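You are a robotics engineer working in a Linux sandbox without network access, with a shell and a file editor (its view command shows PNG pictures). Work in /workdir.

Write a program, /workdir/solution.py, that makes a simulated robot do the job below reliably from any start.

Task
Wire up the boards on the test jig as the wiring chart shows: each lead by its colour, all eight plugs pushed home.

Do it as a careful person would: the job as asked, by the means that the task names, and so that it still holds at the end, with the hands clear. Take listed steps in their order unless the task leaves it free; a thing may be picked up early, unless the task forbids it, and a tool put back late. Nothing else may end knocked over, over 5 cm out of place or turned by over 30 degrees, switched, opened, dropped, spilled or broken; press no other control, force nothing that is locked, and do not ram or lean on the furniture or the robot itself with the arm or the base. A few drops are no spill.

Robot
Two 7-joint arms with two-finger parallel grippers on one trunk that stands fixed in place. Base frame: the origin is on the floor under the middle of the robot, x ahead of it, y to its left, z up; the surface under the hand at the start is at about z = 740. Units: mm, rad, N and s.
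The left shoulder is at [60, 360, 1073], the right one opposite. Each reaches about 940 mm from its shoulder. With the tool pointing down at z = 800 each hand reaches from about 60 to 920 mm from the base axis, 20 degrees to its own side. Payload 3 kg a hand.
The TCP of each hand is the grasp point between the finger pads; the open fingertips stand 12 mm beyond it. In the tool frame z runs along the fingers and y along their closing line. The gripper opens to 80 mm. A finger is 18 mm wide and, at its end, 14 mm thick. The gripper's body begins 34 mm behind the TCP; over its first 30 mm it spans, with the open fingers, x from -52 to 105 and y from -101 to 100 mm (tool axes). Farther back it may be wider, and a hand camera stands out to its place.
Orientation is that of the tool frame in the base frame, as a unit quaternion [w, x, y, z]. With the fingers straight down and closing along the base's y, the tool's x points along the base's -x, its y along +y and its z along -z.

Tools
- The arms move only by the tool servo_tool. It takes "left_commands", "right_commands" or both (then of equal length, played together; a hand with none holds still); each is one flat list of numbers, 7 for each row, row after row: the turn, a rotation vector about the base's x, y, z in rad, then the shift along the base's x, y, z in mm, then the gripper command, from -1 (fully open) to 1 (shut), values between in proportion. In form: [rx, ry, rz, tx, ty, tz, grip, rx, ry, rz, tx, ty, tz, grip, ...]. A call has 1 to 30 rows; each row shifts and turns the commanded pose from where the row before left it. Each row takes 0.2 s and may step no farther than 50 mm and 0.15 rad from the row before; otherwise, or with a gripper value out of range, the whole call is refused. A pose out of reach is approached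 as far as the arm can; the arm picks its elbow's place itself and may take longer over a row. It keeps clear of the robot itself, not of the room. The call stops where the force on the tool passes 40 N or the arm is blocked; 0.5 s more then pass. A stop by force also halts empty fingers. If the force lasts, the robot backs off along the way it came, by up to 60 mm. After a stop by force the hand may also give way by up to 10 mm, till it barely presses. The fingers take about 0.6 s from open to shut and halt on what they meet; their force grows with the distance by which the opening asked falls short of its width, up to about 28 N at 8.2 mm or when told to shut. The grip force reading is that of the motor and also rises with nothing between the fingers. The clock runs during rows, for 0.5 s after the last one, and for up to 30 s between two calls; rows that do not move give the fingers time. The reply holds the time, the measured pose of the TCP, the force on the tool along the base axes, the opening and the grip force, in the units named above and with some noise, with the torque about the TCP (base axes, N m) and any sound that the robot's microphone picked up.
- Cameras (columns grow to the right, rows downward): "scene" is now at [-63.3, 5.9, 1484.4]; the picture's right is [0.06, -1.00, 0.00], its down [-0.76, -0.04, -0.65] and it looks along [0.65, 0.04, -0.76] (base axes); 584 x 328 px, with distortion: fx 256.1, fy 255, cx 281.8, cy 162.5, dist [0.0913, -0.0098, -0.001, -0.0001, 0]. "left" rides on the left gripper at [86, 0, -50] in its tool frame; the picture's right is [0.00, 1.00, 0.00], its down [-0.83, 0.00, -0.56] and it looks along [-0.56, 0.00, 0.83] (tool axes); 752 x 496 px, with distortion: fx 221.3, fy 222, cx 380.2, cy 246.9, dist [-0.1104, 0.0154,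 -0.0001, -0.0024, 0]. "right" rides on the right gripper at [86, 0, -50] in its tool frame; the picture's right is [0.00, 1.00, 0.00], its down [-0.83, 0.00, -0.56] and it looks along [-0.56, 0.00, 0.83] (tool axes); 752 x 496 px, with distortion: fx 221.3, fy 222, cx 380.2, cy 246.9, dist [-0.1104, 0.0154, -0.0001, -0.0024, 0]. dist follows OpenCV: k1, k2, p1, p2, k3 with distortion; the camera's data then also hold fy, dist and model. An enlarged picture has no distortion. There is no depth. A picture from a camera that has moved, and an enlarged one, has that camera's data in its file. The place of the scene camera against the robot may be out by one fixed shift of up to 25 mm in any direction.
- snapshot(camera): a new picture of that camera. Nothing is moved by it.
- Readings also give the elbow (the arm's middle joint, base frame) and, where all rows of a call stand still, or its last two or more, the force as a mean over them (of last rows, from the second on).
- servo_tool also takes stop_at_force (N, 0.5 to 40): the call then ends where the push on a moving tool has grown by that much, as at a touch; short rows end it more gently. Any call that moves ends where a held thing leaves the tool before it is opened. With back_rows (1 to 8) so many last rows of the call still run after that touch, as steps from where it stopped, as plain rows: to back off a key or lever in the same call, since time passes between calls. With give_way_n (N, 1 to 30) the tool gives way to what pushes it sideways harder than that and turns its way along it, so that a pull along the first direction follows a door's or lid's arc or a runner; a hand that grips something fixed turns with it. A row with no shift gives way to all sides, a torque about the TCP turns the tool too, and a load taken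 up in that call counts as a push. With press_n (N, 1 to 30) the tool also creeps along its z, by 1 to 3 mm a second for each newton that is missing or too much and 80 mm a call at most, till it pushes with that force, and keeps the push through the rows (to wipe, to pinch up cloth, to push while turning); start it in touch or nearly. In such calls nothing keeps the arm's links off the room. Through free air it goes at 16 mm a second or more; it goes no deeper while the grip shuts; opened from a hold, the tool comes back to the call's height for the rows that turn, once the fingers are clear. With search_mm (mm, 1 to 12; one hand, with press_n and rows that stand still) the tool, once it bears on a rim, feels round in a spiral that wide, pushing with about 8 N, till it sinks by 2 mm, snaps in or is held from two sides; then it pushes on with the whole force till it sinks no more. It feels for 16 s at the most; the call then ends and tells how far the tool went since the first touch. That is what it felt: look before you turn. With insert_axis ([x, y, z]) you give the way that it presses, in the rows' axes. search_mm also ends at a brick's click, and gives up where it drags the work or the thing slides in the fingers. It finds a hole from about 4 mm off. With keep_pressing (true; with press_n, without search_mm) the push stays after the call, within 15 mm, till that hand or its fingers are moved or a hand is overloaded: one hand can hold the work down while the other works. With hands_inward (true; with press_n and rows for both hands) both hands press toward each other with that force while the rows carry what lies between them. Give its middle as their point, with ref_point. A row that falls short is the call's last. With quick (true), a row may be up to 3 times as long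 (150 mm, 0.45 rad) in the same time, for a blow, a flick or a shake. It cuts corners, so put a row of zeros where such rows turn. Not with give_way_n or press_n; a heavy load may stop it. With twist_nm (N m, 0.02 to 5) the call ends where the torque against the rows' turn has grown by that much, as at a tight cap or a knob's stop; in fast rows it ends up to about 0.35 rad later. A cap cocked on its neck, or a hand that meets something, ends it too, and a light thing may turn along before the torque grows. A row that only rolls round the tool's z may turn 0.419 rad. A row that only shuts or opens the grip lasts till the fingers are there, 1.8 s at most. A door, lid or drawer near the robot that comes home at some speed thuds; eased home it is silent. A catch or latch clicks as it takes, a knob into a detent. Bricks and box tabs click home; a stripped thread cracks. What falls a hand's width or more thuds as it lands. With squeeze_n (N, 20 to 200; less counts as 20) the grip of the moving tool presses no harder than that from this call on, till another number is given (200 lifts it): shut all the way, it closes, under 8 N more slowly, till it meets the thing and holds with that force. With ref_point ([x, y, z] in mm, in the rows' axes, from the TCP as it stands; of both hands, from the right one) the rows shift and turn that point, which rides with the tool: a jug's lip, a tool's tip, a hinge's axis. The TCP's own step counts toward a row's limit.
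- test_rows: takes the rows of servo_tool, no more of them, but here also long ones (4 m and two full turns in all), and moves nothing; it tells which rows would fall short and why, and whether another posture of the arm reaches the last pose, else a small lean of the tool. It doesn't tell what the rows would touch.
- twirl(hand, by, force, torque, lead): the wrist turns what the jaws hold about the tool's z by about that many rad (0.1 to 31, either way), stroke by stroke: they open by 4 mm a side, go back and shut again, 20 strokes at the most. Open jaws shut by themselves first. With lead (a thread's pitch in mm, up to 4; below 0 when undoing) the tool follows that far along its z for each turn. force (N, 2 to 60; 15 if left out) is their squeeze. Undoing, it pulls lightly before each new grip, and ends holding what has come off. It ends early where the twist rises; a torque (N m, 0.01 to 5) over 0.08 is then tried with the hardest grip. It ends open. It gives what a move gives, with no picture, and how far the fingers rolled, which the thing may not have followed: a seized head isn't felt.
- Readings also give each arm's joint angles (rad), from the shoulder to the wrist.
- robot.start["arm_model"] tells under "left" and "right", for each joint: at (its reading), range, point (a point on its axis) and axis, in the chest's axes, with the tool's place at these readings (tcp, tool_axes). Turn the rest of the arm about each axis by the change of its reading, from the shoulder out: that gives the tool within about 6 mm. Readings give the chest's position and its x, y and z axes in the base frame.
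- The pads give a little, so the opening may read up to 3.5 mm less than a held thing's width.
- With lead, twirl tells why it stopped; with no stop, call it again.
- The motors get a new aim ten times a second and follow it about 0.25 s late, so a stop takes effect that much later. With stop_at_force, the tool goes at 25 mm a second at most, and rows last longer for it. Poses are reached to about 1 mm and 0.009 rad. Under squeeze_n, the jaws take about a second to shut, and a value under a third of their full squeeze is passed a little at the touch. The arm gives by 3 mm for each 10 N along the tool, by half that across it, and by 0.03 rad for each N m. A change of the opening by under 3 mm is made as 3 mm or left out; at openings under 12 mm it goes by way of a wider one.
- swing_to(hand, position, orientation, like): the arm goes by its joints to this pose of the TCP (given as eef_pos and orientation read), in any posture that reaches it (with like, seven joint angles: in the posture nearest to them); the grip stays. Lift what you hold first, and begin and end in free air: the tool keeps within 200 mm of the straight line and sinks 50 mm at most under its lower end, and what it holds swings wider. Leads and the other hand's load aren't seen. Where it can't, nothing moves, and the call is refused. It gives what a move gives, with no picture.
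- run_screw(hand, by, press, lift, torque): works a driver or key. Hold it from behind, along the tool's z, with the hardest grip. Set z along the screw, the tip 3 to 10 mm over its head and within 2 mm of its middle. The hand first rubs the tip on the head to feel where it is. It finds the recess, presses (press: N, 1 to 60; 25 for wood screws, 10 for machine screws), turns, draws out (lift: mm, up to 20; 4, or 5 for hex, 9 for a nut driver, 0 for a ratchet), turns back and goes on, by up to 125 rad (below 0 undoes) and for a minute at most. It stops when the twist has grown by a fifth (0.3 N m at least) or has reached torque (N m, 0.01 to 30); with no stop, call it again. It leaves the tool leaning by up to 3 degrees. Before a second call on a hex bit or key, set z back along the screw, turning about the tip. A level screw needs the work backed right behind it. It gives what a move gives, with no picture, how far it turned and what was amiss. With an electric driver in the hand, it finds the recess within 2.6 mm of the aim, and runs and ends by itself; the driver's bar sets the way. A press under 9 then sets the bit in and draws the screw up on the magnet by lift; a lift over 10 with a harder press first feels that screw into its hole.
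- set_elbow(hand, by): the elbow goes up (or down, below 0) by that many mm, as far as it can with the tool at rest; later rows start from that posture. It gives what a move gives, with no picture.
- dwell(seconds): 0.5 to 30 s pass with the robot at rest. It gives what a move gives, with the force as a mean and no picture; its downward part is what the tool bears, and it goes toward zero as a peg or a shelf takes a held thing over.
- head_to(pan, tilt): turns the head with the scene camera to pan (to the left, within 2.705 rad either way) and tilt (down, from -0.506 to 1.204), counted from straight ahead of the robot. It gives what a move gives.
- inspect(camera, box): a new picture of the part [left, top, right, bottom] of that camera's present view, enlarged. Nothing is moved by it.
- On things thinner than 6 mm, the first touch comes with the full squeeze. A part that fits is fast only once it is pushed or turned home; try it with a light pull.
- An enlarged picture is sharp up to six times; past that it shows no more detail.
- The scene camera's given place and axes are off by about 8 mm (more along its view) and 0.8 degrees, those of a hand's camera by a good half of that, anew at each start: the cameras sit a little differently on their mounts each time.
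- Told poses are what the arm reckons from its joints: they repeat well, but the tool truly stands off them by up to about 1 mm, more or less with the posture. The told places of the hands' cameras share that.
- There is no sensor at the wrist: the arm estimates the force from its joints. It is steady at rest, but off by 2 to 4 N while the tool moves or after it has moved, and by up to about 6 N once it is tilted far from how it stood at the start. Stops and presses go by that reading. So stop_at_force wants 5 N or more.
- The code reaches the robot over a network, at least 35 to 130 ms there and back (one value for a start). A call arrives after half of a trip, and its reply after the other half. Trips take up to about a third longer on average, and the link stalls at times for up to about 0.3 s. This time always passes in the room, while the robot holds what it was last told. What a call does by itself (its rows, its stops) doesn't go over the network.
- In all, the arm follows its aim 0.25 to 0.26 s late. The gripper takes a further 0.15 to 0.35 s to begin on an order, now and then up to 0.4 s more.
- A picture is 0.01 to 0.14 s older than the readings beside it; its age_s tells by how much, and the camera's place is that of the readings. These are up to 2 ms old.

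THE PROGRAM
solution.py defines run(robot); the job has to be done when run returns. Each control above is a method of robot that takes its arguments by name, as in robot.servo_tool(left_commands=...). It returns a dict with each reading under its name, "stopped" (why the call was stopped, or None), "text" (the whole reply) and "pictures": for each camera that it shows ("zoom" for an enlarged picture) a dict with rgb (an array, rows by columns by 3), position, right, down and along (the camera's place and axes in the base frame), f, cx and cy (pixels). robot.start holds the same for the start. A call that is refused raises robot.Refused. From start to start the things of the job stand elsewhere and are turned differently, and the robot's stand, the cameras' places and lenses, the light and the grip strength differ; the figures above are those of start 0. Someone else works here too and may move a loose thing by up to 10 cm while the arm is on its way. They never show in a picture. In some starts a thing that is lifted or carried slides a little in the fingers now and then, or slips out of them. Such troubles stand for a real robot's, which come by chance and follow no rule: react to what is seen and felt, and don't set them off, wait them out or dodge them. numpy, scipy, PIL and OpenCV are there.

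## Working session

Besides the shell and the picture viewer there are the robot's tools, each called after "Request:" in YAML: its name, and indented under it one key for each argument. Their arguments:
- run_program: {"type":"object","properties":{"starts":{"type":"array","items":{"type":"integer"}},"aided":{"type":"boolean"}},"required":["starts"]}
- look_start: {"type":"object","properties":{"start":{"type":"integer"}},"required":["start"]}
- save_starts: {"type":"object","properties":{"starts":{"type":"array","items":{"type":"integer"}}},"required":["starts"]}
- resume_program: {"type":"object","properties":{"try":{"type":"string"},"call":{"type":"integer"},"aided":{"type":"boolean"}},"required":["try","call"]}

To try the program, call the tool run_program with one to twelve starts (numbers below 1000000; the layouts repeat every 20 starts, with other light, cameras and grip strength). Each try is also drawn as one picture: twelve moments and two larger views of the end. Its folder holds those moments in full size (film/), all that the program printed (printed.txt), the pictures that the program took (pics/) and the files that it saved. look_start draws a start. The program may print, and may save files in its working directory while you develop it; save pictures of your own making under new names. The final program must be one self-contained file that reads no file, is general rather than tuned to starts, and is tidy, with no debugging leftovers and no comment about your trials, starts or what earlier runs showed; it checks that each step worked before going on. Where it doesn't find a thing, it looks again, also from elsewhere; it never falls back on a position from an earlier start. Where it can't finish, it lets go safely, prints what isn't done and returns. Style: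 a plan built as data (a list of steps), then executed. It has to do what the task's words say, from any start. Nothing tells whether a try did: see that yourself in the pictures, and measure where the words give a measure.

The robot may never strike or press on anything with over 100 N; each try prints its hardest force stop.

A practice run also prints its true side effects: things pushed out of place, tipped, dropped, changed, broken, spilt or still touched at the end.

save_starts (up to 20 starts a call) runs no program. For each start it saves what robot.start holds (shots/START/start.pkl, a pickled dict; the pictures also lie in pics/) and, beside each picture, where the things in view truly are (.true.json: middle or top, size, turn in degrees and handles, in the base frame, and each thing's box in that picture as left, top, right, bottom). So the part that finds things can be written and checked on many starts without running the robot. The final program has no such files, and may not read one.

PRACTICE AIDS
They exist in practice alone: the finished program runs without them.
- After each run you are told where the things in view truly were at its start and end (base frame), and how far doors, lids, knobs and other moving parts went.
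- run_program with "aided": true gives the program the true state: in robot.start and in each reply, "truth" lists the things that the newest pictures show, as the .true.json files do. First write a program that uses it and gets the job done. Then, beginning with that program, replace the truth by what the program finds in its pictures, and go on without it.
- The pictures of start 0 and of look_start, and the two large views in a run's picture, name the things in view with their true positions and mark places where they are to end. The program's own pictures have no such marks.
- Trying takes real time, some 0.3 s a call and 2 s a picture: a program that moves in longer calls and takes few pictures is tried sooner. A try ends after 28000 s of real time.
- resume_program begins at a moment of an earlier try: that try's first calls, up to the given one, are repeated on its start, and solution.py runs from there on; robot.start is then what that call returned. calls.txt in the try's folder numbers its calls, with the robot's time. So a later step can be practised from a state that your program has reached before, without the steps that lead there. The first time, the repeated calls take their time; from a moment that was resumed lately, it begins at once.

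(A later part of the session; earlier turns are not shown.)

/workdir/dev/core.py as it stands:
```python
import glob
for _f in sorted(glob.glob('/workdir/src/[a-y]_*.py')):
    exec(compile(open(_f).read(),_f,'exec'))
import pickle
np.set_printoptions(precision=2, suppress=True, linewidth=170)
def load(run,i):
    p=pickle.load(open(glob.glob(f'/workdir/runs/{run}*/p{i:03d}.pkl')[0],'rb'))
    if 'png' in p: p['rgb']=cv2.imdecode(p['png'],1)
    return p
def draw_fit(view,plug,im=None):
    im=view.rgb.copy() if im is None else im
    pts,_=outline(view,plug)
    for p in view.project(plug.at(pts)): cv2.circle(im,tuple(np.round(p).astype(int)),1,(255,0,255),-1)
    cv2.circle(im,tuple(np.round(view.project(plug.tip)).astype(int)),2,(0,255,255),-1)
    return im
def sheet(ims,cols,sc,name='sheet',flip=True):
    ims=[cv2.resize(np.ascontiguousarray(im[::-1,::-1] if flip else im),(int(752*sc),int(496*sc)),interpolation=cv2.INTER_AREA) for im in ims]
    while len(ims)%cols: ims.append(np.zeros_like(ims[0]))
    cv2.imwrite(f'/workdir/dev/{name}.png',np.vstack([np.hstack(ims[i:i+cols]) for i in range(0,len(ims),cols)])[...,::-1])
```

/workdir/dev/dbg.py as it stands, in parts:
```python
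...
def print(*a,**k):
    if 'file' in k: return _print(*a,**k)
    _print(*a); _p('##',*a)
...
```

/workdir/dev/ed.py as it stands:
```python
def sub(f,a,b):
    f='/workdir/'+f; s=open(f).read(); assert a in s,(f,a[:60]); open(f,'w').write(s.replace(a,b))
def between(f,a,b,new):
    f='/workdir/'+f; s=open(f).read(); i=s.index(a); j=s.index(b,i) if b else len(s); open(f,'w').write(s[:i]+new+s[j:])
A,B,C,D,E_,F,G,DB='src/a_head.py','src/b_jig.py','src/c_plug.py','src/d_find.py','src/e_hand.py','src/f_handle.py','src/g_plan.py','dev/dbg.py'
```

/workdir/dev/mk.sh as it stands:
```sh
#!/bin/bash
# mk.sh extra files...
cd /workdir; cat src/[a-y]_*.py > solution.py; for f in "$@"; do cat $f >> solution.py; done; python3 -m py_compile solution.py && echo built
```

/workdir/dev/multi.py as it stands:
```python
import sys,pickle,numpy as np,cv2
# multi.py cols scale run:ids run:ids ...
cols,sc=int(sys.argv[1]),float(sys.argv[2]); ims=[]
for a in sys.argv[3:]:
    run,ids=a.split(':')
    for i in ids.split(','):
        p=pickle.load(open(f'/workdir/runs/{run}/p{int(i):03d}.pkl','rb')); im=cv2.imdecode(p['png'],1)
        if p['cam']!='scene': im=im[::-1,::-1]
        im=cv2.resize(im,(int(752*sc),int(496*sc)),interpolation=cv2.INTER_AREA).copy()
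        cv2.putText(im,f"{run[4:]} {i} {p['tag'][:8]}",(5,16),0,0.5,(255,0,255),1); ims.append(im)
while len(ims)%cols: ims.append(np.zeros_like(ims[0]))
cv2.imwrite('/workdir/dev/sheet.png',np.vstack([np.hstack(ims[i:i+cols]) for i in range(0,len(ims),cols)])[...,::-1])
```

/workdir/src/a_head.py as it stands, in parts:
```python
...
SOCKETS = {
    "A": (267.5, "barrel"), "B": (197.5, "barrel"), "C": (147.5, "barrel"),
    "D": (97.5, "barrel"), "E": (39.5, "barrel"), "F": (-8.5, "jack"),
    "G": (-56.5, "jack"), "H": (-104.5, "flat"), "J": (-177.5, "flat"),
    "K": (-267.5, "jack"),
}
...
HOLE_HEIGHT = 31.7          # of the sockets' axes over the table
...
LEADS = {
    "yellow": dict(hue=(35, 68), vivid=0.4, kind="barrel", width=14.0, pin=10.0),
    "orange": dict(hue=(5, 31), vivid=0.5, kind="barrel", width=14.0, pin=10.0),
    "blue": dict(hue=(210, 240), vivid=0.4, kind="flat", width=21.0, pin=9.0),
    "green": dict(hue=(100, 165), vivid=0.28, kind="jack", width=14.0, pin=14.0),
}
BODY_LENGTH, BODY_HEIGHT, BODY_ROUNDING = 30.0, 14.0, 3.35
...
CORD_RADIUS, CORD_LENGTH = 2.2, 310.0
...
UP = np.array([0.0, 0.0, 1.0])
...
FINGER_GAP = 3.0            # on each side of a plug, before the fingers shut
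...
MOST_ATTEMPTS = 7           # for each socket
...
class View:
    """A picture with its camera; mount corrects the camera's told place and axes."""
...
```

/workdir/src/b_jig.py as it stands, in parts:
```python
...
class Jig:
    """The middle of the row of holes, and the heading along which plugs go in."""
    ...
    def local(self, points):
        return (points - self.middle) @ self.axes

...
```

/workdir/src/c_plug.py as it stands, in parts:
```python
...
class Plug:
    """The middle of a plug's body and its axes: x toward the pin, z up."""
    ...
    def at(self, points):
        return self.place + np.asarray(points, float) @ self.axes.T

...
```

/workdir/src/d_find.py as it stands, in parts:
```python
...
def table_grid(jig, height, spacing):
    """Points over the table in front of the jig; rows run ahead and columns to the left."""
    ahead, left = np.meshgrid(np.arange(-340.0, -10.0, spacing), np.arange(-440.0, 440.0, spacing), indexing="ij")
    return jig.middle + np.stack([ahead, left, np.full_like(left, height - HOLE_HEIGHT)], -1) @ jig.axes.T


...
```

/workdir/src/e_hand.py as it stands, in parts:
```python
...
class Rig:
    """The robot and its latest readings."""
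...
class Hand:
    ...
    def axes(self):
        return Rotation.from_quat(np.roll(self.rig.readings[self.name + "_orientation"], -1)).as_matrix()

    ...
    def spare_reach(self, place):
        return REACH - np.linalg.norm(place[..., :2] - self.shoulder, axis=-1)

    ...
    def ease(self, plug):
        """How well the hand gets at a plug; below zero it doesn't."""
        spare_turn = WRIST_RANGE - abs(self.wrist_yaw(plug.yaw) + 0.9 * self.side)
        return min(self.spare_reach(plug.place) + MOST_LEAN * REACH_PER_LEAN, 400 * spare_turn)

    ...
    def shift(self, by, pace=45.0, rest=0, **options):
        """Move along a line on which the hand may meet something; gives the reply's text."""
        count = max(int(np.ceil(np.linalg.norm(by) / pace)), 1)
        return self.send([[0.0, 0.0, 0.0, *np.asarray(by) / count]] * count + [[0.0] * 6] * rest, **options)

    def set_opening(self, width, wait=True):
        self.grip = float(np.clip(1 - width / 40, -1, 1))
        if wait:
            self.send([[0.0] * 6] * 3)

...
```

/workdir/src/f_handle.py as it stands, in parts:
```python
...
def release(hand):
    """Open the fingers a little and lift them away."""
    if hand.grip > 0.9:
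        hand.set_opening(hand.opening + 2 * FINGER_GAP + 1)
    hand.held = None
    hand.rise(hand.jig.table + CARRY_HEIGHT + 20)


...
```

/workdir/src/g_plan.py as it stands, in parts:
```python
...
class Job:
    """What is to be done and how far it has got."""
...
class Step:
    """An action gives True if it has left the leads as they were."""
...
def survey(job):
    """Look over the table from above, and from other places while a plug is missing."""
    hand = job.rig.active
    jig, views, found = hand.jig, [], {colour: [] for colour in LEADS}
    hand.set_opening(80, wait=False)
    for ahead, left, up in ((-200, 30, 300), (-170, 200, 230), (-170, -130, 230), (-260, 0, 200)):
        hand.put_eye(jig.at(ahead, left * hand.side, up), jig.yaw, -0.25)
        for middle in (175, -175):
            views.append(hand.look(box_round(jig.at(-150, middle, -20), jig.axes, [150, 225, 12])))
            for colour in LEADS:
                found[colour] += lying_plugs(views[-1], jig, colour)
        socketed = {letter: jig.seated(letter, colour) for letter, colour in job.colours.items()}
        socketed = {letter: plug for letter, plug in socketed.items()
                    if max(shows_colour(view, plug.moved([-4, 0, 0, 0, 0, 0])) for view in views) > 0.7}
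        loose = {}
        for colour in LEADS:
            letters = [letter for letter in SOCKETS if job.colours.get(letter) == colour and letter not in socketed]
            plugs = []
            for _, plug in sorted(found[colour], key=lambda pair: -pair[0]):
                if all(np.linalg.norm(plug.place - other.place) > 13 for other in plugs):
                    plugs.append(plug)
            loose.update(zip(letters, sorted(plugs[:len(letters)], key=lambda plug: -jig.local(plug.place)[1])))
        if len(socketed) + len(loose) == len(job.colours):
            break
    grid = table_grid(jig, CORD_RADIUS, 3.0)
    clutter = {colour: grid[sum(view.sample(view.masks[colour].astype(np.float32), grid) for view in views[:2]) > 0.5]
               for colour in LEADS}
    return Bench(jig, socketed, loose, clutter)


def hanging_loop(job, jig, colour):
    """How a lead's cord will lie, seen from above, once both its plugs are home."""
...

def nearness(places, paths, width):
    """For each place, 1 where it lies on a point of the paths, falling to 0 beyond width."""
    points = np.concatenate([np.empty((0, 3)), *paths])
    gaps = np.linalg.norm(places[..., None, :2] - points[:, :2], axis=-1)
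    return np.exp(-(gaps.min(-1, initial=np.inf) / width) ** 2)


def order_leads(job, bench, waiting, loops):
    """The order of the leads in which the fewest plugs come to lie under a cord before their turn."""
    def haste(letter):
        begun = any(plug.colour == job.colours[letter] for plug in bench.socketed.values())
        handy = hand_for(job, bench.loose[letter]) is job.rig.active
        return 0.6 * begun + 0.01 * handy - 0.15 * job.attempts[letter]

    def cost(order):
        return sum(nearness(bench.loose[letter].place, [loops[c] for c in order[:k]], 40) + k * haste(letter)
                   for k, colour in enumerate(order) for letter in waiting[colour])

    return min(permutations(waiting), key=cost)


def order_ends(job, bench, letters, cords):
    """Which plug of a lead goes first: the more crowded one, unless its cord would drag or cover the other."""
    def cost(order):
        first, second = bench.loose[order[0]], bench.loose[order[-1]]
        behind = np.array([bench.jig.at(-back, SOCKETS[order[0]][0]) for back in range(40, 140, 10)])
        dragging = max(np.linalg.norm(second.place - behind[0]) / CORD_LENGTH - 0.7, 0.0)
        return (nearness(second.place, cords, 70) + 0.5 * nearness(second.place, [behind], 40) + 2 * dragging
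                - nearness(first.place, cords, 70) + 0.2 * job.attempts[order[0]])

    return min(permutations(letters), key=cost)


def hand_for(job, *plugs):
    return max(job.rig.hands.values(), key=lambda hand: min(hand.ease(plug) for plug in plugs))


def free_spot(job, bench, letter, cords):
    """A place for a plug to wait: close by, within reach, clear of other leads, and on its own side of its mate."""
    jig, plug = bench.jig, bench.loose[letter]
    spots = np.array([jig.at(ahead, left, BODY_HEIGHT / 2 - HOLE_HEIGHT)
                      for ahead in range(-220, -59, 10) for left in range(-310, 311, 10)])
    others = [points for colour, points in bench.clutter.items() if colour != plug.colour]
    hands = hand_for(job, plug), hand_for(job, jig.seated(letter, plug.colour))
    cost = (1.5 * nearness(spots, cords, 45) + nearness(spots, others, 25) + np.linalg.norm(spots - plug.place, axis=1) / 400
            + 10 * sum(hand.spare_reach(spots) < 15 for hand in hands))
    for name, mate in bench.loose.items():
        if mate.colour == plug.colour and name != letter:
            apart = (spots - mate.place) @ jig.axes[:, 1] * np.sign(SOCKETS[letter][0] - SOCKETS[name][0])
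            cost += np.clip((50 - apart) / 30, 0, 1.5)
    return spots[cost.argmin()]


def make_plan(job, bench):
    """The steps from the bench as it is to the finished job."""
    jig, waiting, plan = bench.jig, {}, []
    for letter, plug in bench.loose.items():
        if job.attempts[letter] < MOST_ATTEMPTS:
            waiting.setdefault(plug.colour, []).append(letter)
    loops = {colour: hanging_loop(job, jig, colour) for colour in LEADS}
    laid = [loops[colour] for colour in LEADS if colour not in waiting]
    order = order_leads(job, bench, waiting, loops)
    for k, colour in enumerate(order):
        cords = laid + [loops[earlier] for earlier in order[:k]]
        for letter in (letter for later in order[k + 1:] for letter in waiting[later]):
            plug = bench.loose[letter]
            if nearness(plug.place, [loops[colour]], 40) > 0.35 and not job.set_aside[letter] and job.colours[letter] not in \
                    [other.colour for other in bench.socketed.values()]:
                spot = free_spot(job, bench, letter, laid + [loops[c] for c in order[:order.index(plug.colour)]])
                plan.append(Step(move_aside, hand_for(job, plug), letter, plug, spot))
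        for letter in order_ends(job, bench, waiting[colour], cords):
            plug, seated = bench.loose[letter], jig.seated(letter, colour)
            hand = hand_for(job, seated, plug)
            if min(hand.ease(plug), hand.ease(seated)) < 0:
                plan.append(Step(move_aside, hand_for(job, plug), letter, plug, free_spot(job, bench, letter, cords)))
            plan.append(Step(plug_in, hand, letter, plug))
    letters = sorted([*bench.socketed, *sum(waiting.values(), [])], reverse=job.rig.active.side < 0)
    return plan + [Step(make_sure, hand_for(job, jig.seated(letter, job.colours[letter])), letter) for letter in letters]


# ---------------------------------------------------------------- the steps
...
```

```bash
cd /workdir/dev; python3 multi.py 3 0.56 020_start16:14,38,53,60,67,81 020_start31:14,47,54
```

```text
(no output)
```

View /workdir/dev/sheet.png

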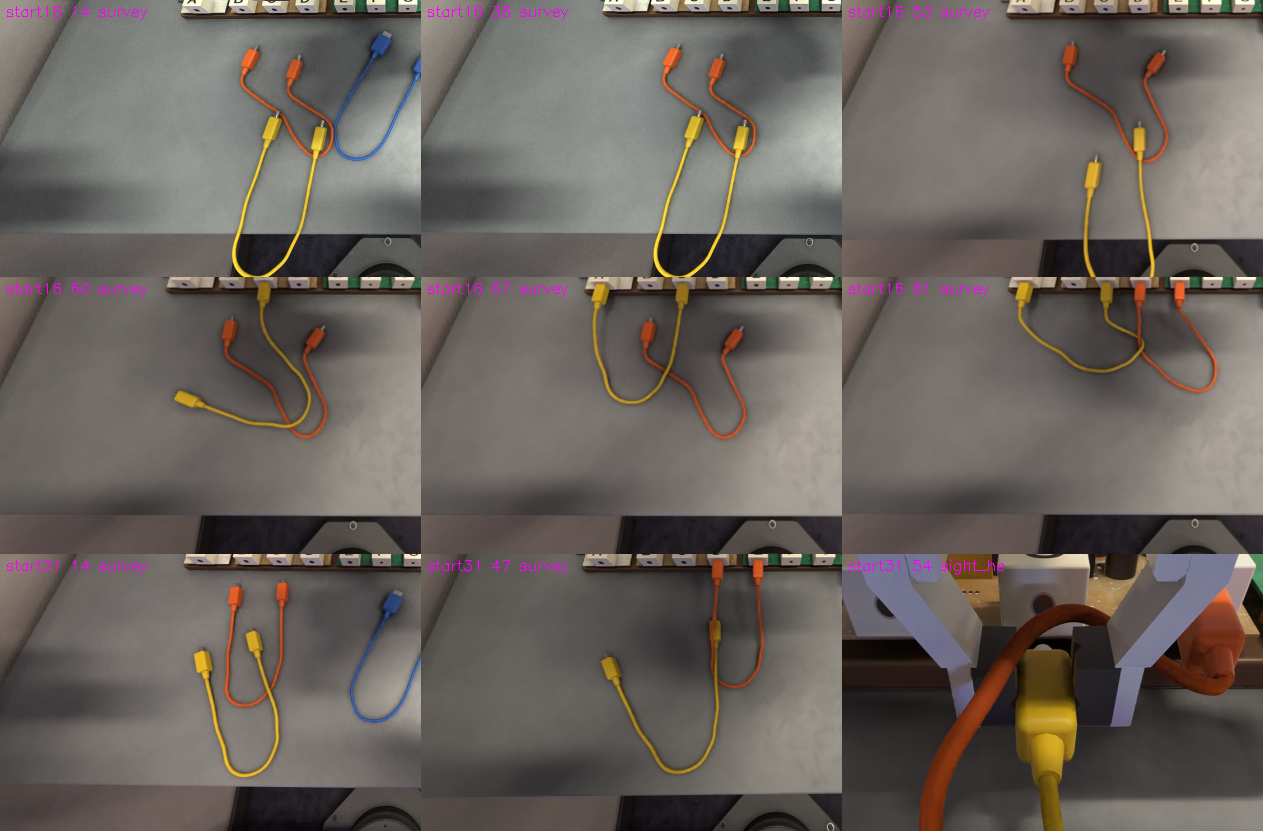

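```bash
cd /workdir/dev; cat > slips.py <<'E'
import sys,glob,re,numpy as np
for d in sorted(sum((glob.glob(f'/workdir/runs/{a}*') for a in sys.argv[1:]),[])):
    out=[]
    try: L=open(d+'/log.txt').read().split('\n')
    except: continue
    for l in L:
        m=re.match(r'STEP \w+ (\w)',l)
        if m: let=m[1]
        m=re.match(r' +took \((\S+), (\S+)\)',l)
        if m: g=np.array([-float(m[1]),0,-float(m[2])]); first=True
        m=re.match(r' +held \[(.*)\] pitch (\S+)',l)
        if m:
            h=np.array(m[1].split(),float); dv=h-g
            if np.abs(dv).max()>2.5 or (abs(float(m[2]))>5 and 'start12' not in d and 'start13' not in d and 'start33' not in d): out.append((let,dv.round(1).tolist(),m[2]))
        if 'left the' in l or 'thud' in l or 'slipped' in l: out.append((let,l[:200]))
    if out: print(d[-11:],out[:6])
E
python3 slips.py 012 013 019 020; cat t9.py | head -40
```

```text
013_start12 [('K', [-0.5, 0.1, -4.6], '-23.4'), ('K', [-0.2, 0.2, -3.2], '-18.7')]
/013_start5 [('E', [0.3, 0.4, -0.9], '7.2'), ('E', [0.1, 0.4, -0.4], '6.9')]
019_start11 [('J', [-0.4, -0.2, -2.1], '11.2'), ('J', [-0.2, -0.1, -2.2], '11.6')]
020_start16 [('G', "  [call 50 right [620.7, -24.2, 1001.2] F [-1.3, -0.1, -0.5] open 79.8 ['heard: thud'] ]"), ('E', [2.9, 0.8, -0.9], '1.0'), ('E', [2.8, 0.9, -0.7], '0.8'), ('G', [3.5, -0.1, -0.6], '2.4'), ('G', [3.3, 0.1, -0.9], '3.3')]
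020_start17 [('J', [-0.3, 0.8, -1.3], '8.4'), ('J', [-0.1, 0.6, -1.5], '9.5')]
020_start26 [('J', [1.8, 0.4, 0.2], '6.8')]
exec(open('/workdir/dev/core.py').read())
import json
W={'A':'yellow','C':'yellow','D':'orange','E':'orange','H':'blue','J':'blue','G':'green','K':'green'}
class R: pass
for s in range(20):
    r=R(); r.start=pickle.load(open(f'/workdir/shots/{s}/start.pkl','rb'))
    job=Job(Rig(r),W); T={}
    for f in glob.glob(f'/workdir/shots/{s}/**/*.true.json',recursive=True):
        j=json.load(open(f)); j=j if isinstance(j,list) else j.get('things',j)
        for t in j: T[(t['name'],tuple(t['centre']))]=t
    cloth=[t for t in T.values() if t['name']=='cloth']; ch=[t for t in T.values() if t['name']=='wiring chart']
    if not ch: print(s,'no chart',sorted({t['name'] for t in T.values()})); continue
    ch=ch[0]['centre']
    jig=Jig(np.array([round((ch[0]-198)/50)*50,cloth[0]['centre'][1]+582 if cloth else 6+50*(ch[1]>31),771.7]),0.0); loose={}
    for c in LEADS:
        pl=sorted([Plug(c,np.array(t['centre']),turned(np.radians(t['yaw']+90))) for t in T.values() if t['name']==c+' plug'],key=lambda p:-p.place[1])
        loose.update(zip([l for l in SOCKETS if W.get(l)==c],pl))
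    b=Bench(jig,{},loose,{c:np.array([p.at([-k,0,0]) for p in loose.values() if p.colour==c for k in range(0,130,5)]) for c in LEADS})
    print(s,jig.middle[:2],len(loose),' '.join((('~' if st.action is move_aside else '')+st.letter+st.hand.name[0]+('' if st.spot is None else str(np.round(st.spot-st.plug.place)[:2].astype(int)))) for st in make_plan(job,b) if st.action is not make_sure))
```

```bash
cd /workdir/dev; grep -n -B14 -A6 thud ../runs/020_start16/log.txt | cut -c1-210; python3 multi.py 3 0.56 020_start16:15,18,20,19,23,25
```

```text
19-  [swing right [-0.223, -0.384, 0.211, 2.494, 0.093, 1.023, -0.077] [20.9, -333.1, 1396.0] None ]
20-  [pic 13 scene read_wiring call 31 t 37.0]
21-  [swing right [0.291, 0.536, 0.271, 1.484, -0.007, 1.354, 0.543] [274.0, -273.1, 1303.9] None ]
22-  [pic 14 right survey call 34 t 40.9]
23-  [pic 15 right survey call 35 t 40.9]
24-  survey  {'A': ([-175.0, 132.0], -11), 'C': ([-188.0, 66.0], -7), 'D': ([-72.0, 184.0], -13), 'E': ([-90.0, 114.0], -11), 'H': ([-49.0, -16.0], -28), 'J': ([-84.0, -79.0], -29), 'G': ([-97.0, -138.0], -20),
25-  plan moGr moKr plJr plHr plGr plKr moDl moEl plCl plAl plEl plDl maKr maJr maHr maGr maEl maDl maCl maAl
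26-STEP move_aside G right green [ 651.8 -132.   746.4] y-20 p-1 [529.2 -54.  746.7] call 35
27-  [pic 16 right look_from_both_sides call 37 t 46.9]
28-  [pic 17 right look_from_both_sides call 39 t 48.5]
29-    fit green [ 651.9 -131.6  746.1] y-20 p0 1.00
30-  [pic 18 right hover call 41 t 50.6]
31-    hover green [ 651.9 -131.6  746.2] y-20 p0 [0. 0. 0. 0. 0. 0. 0. 0. 0. 0. 0. 0.] False
32-    took (-2.0, 7.0) 0.0 [ 649.7 -130.8  753.2] 13.4
33:  [call 50 right [620.7, -24.2, 1001.2] F [-1.3, -0.1, -0.5] open 79.8 ['heard: thud'] ]
34-  [pic 19 right survey call 51 t 72.8]
35-  [pic 20 right survey call 52 t 72.8]
36-  survey  {'A': ([-175.0, 132.0], -11), 'C': ([-188.0, 67.0], -7), 'D': ([-73.0, 184.0], -13), 'E': ([-90.0, 114.0], -11), 'H': ([-49.0, -15.0], -28), 'J': ([-84.0, -79.0], -29), 'G': ([-165.0, -50.0], 31), 
37-  plan moKr plJr plHr moDl moEl plCl plAl plEl plDl plKr plGr maKr maJr maHr maGr maEl maDl maCl maAl
38-STEP move_aside K right green [ 624.7 -198.4  746.1] y-10 p-2 [ 619.4 -253.9  746.7] call 52
39-  [pic 21 right look_from_both_sides call 54 t 79.0]
```

View /workdir/dev/sheet.png

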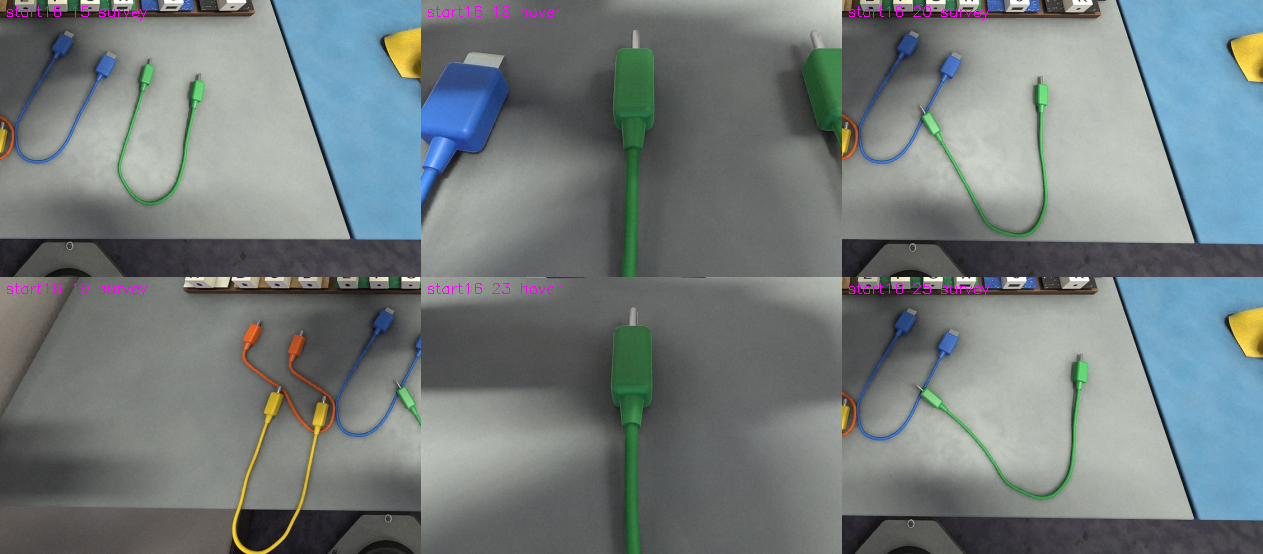

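```bash
cd /workdir/dev; python3 - <<'E'
exec(open('ed.py').read())
sub(F,'''    """Open the fingers a little and lift them away."""
    if hand.grip > 0.9:
        hand.set_opening(hand.opening + 2 * FINGER_GAP + 1)
''','''    """Open the fingers a little, and wide once they are over the other plugs, so that nothing rides up in them."""
    if hand.grip > 0.9:
        hand.set_opening(hand.opening + 2 * FINGER_GAP + 1)
        hand.shift(17 * UP)
        hand.set_opening(50)
''')
sub(G,'''def nearness(''','''def lead_zone(job, bench, colour):
    """Points of the table that a lead encloses, sweeps on its way to the jig, or hangs over in the end."""
    loop, cord = hanging_loop(job, bench.jig, colour), bench.clutter[colour]
    ends = [plug.place for plug in (*bench.loose.values(), *bench.socketed.values()) if plug.colour == colour]
    cord = cord[sum((np.linalg.norm(cord - end, axis=1) for end in ends), np.zeros(len(cord))) < CORD_LENGTH + 80]
    hull = cv2.convexHull(np.vstack([cord, loop])[:, :2].astype(np.float32))
    grid = table_grid(bench.jig, 0.0, 8.0).reshape(-1, 3)
    return np.vstack([loop, grid[[cv2.pointPolygonTest(hull, (x, y), True) > 28 for x, y, _ in grid]]])


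def nearness(''')
between(G,'def make_plan(job, bench):','    letters = sorted([*bench.socketed','''def make_plan(job, bench):
    """The steps from the bench as it is to the finished job."""
    jig, waiting, plan = bench.jig, {}, []
    for letter, plug in bench.loose.items():
        if job.attempts[letter] < MOST_ATTEMPTS:
            waiting.setdefault(plug.colour, []).append(letter)
    zones = {colour: lead_zone(job, bench, colour) for colour in LEADS}
    order = order_leads(job, bench, waiting, zones)
    begun = {plug.colour for plug in bench.socketed.values()}

    def zones_before(colour):
        return [zones[other] for other in LEADS if other not in order[order.index(colour):]]

    for k, colour in enumerate(order):
        for letter in (letter for later in order[k + 1:] if later not in begun for letter in waiting[later]):
            plug = bench.loose[letter]
            if nearness(plug.place, [zones[colour]], 40) > 0.35 and not job.set_aside[letter]:
                spot = free_spot(job, bench, letter, zones_before(plug.colour))
                plan.append(Step(move_aside, hand_for(job, plug), letter, plug, spot))
        for letter in order_ends(job, bench, waiting[colour], zones_before(colour)):
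            plug, seated = bench.loose[letter], jig.seated(letter, colour)
            hand = hand_for(job, seated, plug)
            if min(hand.ease(plug), hand.ease(seated)) < 0:
                spot = free_spot(job, bench, letter, zones_before(colour))
                plan.append(Step(move_aside, hand_for(job, plug), letter, plug, spot))
            plan.append(Step(plug_in, hand, letter, plug))
''')
s=open(G).read()
s=s.replace('def order_leads(job, bench, waiting, loops):','def order_leads(job, bench, waiting, zones):').replace('[loops[c] for c in order[:k]]','[zones[c] for c in order[:k]]')
s=s.replace('letters, cords):','letters, zones):').replace('place, cords, 70)','place, zones, 70)').replace('letter, cords):','letter, zones):').replace('nearness(spots, cords, 45)','nearness(spots, zones, 45)')
s=s.replace('def nearness(places, paths, width):','def nearness(places, zones, width):').replace('a point of the paths','a point of the zones').replace('*paths])','*zones])')
open(G,'w').write(s)
E
cat > t12.py <<'E'
exec(open('/workdir/dev/core.py').read())
import sys,os
W={'A':'yellow','C':'yellow','D':'orange','E':'orange','H':'blue','J':'blue','G':'green','K':'green'}
class R: pass
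runs={}
for d in sorted(glob.glob('/workdir/runs/01[239]_*')+glob.glob('/workdir/runs/020_*')): runs[int(d.split('start')[1])%20]=d
ims=[]; COL=dict(yellow=(200,180,0),orange=(255,100,0),blue=(0,60,255),green=(0,160,0))
for s,d in sorted(runs.items()):
    r=R(); r.start=pickle.load(open(f'/workdir/shots/{s}/start.pkl','rb'))
    job=Job(Rig(r),W); h=job.rig.active=job.rig.hands['right']
    if not os.path.exists(f'bench{s}.pkl'):
        ps=[p for p in (load(d.split('/')[-1]+'/',i) for i in range(12,22)) if p['tag']=='survey'][:2]
        h.jig=Jig(*ps[0]['jig']); it=iter([View(p,p['mount']) for p in ps]*4)
        h.put_eye=h.set_opening=lambda *a,**k:None; h.look=lambda pts:next(it)
        pickle.dump(survey(job),open(f'bench{s}.pkl','wb'))
    b=pickle.load(open(f'bench{s}.pkl','rb'))
    plan=[st for st in make_plan(job,b) if st.action is not make_sure]
    txt=' '.join(('~' if st.action is move_aside else '')+st.letter for st in plan); print(s,len(b.loose),txt)
    im=np.full((330,720,3),255,np.uint8); P=lambda p:tuple(int(v) for v in (360-b.jig.local(p)[1],-b.jig.local(p)[0]))
    for c in LEADS:
        for p in hanging_loop(job,b.jig,c): cv2.circle(im,P(p),1,COL[c],-1)
        for p in b.clutter[c]: cv2.circle(im,P(p),2,COL[c],-1)
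    for st in plan:
        if st.spot is not None: cv2.arrowedLine(im,P(st.plug.place),P(st.spot),(0,0,0),2)
    cv2.putText(im,f'{s}: {txt}',(5,320),0,0.9,(0,0,0),2); ims.append(cv2.resize(im,None,fx=0.45,fy=0.45,interpolation=cv2.INTER_AREA))
while len(ims)%4: ims.append(ims[0]*0)
cv2.imwrite('sheet.png',np.vstack([np.hstack(ims[i:i+4]) for i in range(0,len(ims),4)])[...,::-1])
E
time python3 t12.py
```

```text
Traceback (most recent call last):
  File "<stdin>", line 49, in <module>
FileNotFoundError: [Errno 2] No such file or directory: 'src/g_plan.py'
Traceback (most recent call last):
  File "/workdir/dev/t12.py", line 12, in <module>
    ps=[p for p in (load(d.split('/')[-1]+'/',i) for i in range(12,22)) if p['tag']=='survey'][:2]
                   ^^^^^^^^^^^^^^^^^^^^^^^^^^^^^^^^^^^^^^^^^^^^^^^^^^^^
  File "/workdir/dev/t12.py", line 12, in <genexpr>
    ps=[p for p in (load(d.split('/')[-1]+'/',i) for i in range(12,22)) if p['tag']=='survey'][:2]
                    ~~~~^^^^^^^^^^^^^^^^^^^^^^^^
  File "<string>", line 7, in load
IndexError: list index out of range

real	0m0.434s
user	0m0.496s
sys	0m0.057s
```

View /workdir/dev/sheet.png

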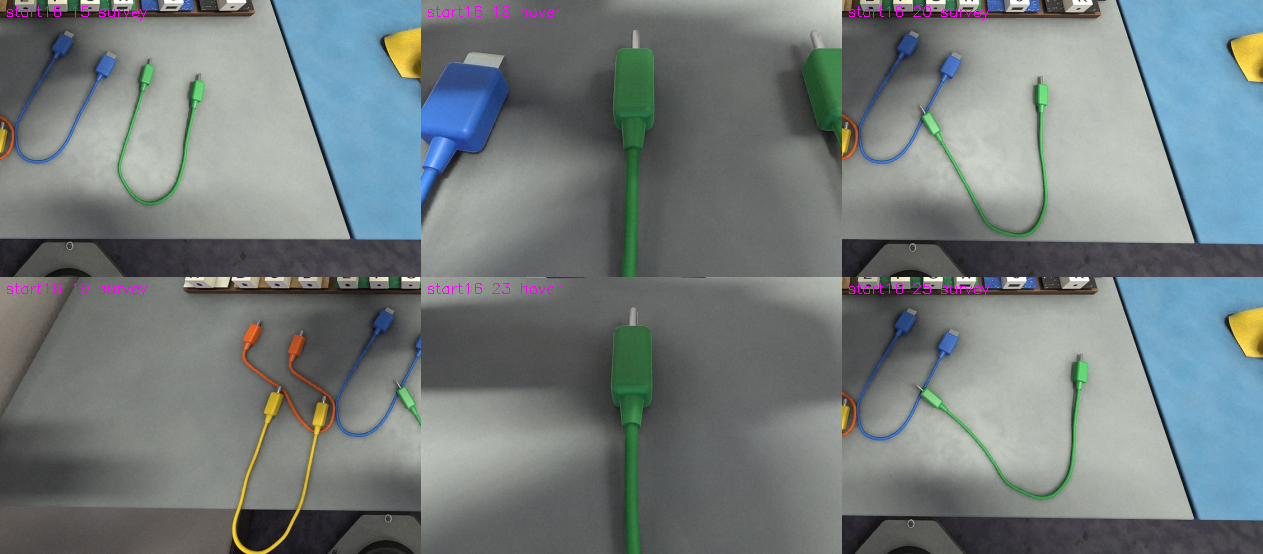

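```bash
cd /workdir; python3 - <<'E'
G='/workdir/src/g_plan.py'
s=open(G).read()
s=s.replace('def order_leads(job, bench, waiting, loops):','def order_leads(job, bench, waiting, zones):').replace('[loops[c] for c in order[:k]]','[zones[c] for c in order[:k]]')
s=s.replace('letters, cords):','letters, zones):').replace('place, cords, 70)','place, zones, 70)').replace('letter, cords):','letter, zones):').replace('nearness(spots, cords, 45)','nearness(spots, zones, 45)')
s=s.replace('def nearness(places, paths, width):','def nearness(places, zones, width):').replace('a point of the paths','a point of the zones').replace('*paths])','*zones])')
open(G,'w').write(s)
E
grep -c "lead_zone" src/g_plan.py; grep -n "cords\|loops" src/g_plan.py; cd dev; sed -i "s|^def load(run,i):|def load(run,i):\n    run=run.rstrip('/') if not run.endswith('/') else run[:-1]+'@'|; s|glob.glob(f'/workdir/runs/{run}\*/p|glob.glob(f'/workdir/runs/{run[:-1] if run[-1]==\"@\" else run+\"*\"}/p|" core.py; time python3 t12.py
```

```text
2
0 8 ~G J H G K E D C A
1 8 ~G J H G K A C E D
2 8 ~G J H A C D E G K
3 8 ~G J H G K E D C A
4 8 ~G J H A C E D G K
5 8 ~G J H G K ~D C A D E
6 8 ~G ~K J H G K E D C A
7 8 ~G J H G K E D C A
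8 8 ~G J H D E G K C A
9 8 ~G J H G K E D C A
10 8 ~G J H G K E D C A
11 8 ~G J H G K ~C E D C A
12 8 J H G K E D C A
13 8 G K J H E D C A
14 8 ~G J H G K E D C A
15 8 ~J G K E D J H C A
16 8 ~J G K J H ~A ~C E D C A
17 8 D E ~G H J G K C A
18 8 ~G J H G K E D C A
19 8 D E ~G H J G K C A
real	1m23.759s
user	1m22.623s
sys	0m0.968s
```

View /workdir/dev/sheet.png

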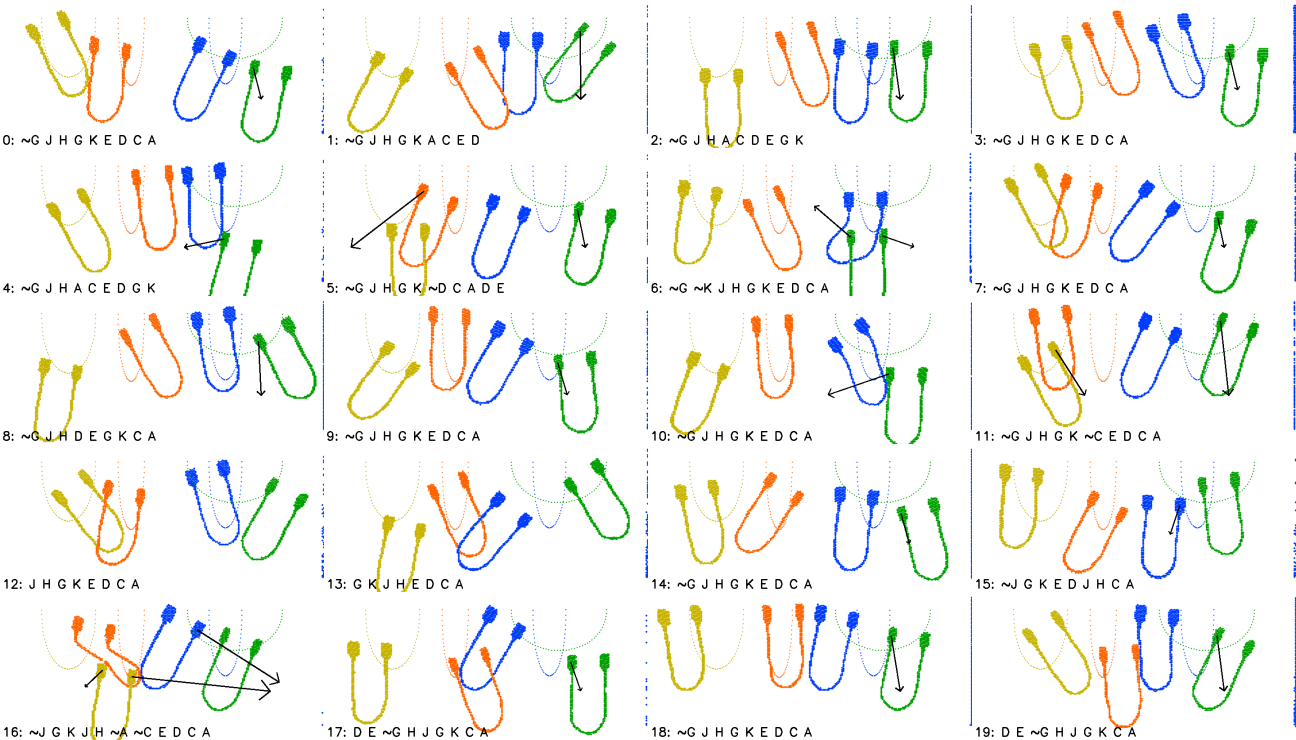

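```bash
cd /workdir/dev; python3 - <<'E'
exec(open('ed.py').read())
between(G,'def free_spot(','def make_plan','''def free_spot(job, bench, letter, zones):
    """A place for a plug to wait: close by, within reach, clear of other leads, and on its own side of its mate."""
    jig, plug = bench.jig, bench.loose[letter]
    spots = np.array([jig.at(ahead, left, BODY_HEIGHT / 2 - HOLE_HEIGHT)
                      for ahead in range(-220, -59, 10) for left in range(-310, 311, 10)])
    others = [points for colour, points in bench.clutter.items() if colour != plug.colour]
    hands = hand_for(job, plug), hand_for(job, jig.seated(letter, plug.colour))
    cost = (1.5 * nearness(spots, zones, 45) + nearness(spots, others, 25)
            + (np.linalg.norm(spots - plug.place, axis=1) / 220) ** 2
            + np.abs(jig.local(spots)[:, 1] - SOCKETS[letter][0]) / 350
            + 10 * sum(hand.spare_reach(spots) < 15 for hand in hands))
    for name, mate in bench.loose.items():
        if mate.colour == plug.colour and name != letter:
            apart = (spots - mate.place) @ jig.axes[:, 1] * np.sign(SOCKETS[letter][0] - SOCKETS[name][0])
            cost += np.clip((50 - apart) / 30, 0, 1.5)
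    return spots[cost.argmin()]


''')
E
python3 - <<'E'
s=open('/workdir/dev/t12.py').read()
s=s.replace("""    plan=[st for st in make_plan(job,b) if st.action is not make_sure]
""","""    import copy; b0=copy.deepcopy(b); plan=[]
    while b.loose:
        st=make_plan(job,b)[0]; plan.append(st); job.rig.active=st.hand; c=st.plug.colour
        if st.action is move_aside: job.set_aside[st.letter]+=1; b.loose[st.letter]=Plug(c,st.spot,b.jig.axes)
        else:
            del b.loose[st.letter]; b.socketed[st.letter]=b.jig.seated(st.letter,c)
            if all(p.colour!=c for p in b.loose.values()): b.clutter[c]=hanging_loop(job,b.jig,c)
    b=b0
""")
open('/workdir/dev/t12.py','w').write(s)
E
time python3 t12.py >/dev/null
```

```text
real	0m12.567s
user	0m11.908s
sys	0m0.711s
```

View /workdir/dev/sheet.png

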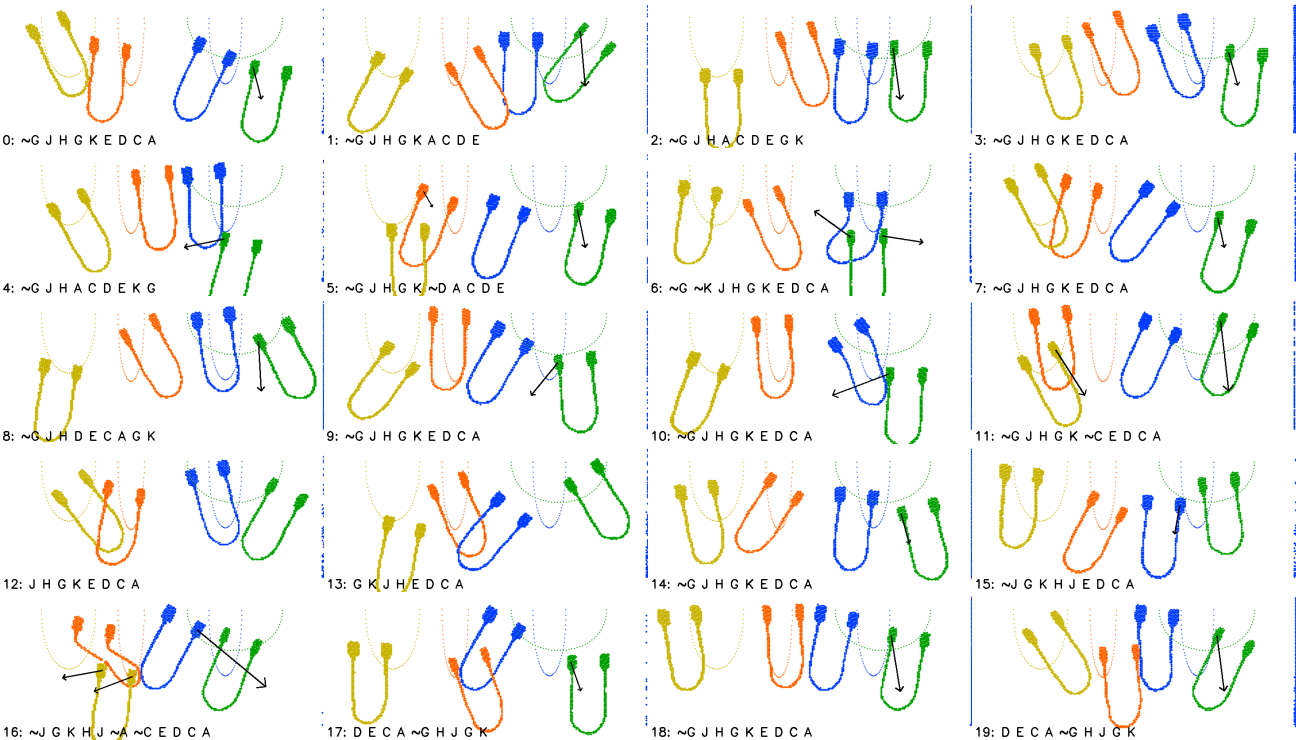

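```bash
cd /workdir/dev; python3 - <<'E'
exec(open('ed.py').read())
sub(G,'''    cost = (1.5 * nearness(spots, zones, 45) + nearness(spots, others, 25)
''','''    crossing = np.mean([nearness(spots + share * (plug.place - spots), others, 20) for share in (0.2, 0.4, 0.6)], 0)
    cost = (1.5 * nearness(spots, zones, 45) + nearness(spots, others, 25) + crossing
''')
E
time python3 t12.py >/dev/null
```

```text
real	0m17.905s
user	0m16.916s
sys	0m1.041s
```

View /workdir/dev/sheet.png

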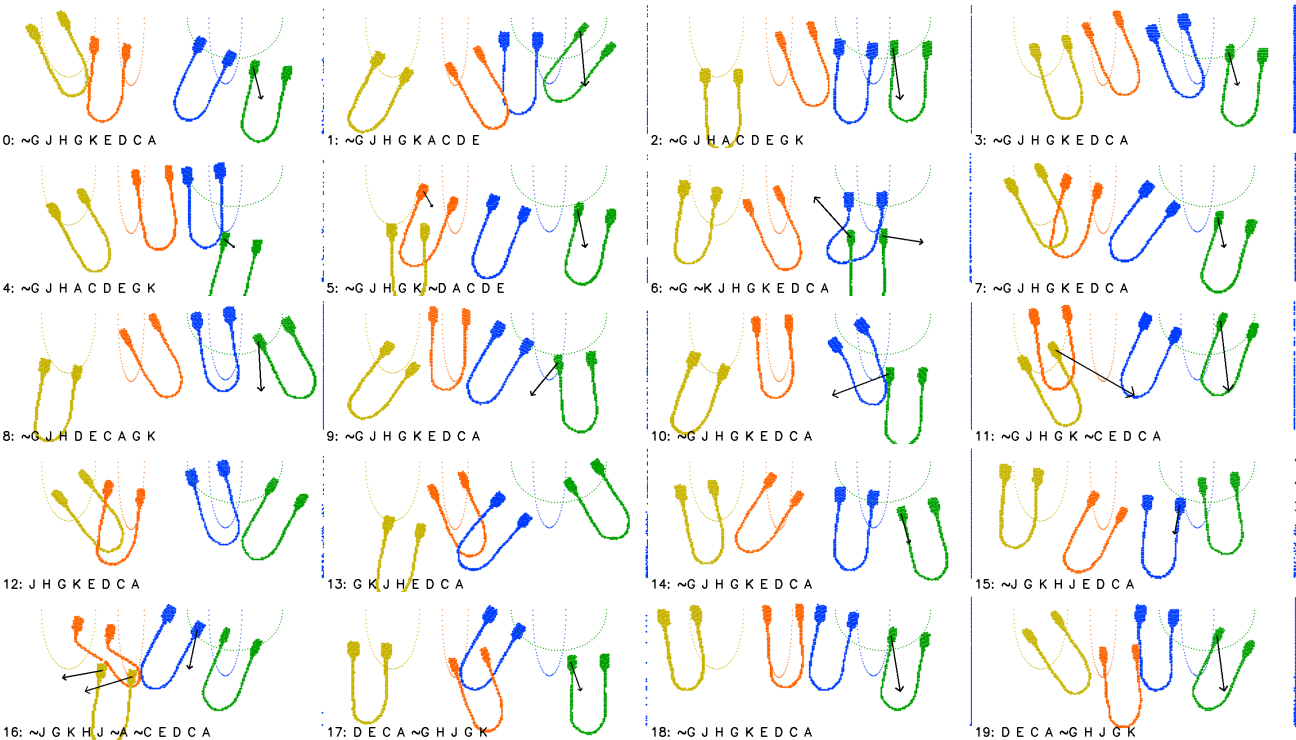

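```bash
cd /workdir/dev; python3 - <<'E'
exec(open('ed.py').read())
sub(G,'''    crossing = np.mean([nearness(spots + share * (plug.place - spots), others, 20) for share in (0.2, 0.4, 0.6)], 0)
    cost = (1.5 * nearness(spots, zones, 45) + nearness(spots, others, 25) + crossing
''','''    crossing = np.max([nearness(way, others, 20) for way in np.linspace(spots, plug.place, 8)], 0)
    cost = (1.5 * nearness(spots, zones, 45) + nearness(spots, others, 25) + 0.7 * crossing
''')
sub(G,"table_grid(jig, CORD_RADIUS, 3.0)","table_grid(jig, CORD_RADIUS, 4.0)")
E
time python3 t12.py >/dev/null
```

```text
real	0m28.976s
user	0m26.876s
sys	0m2.072s
```

View /workdir/dev/sheet.png

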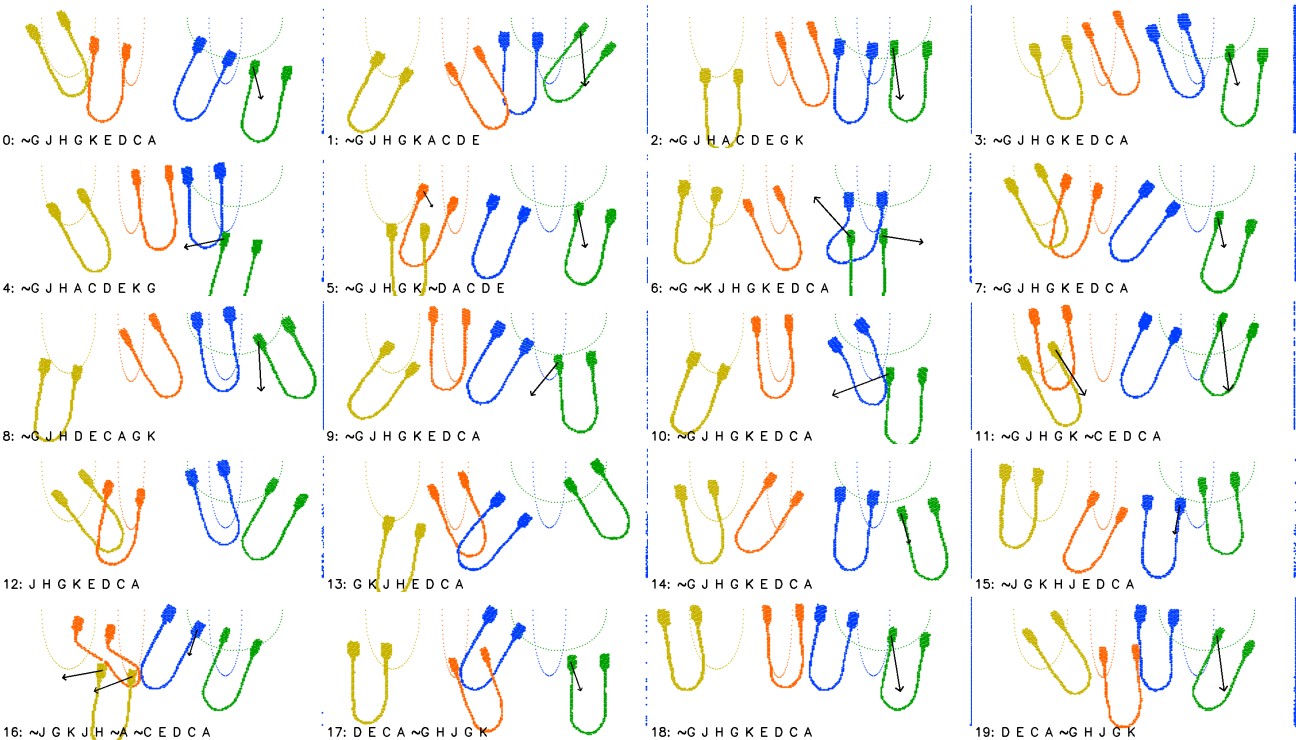

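```bash
cd /workdir/dev; ./mk.sh dev/dbg.py
```

```text
built
```

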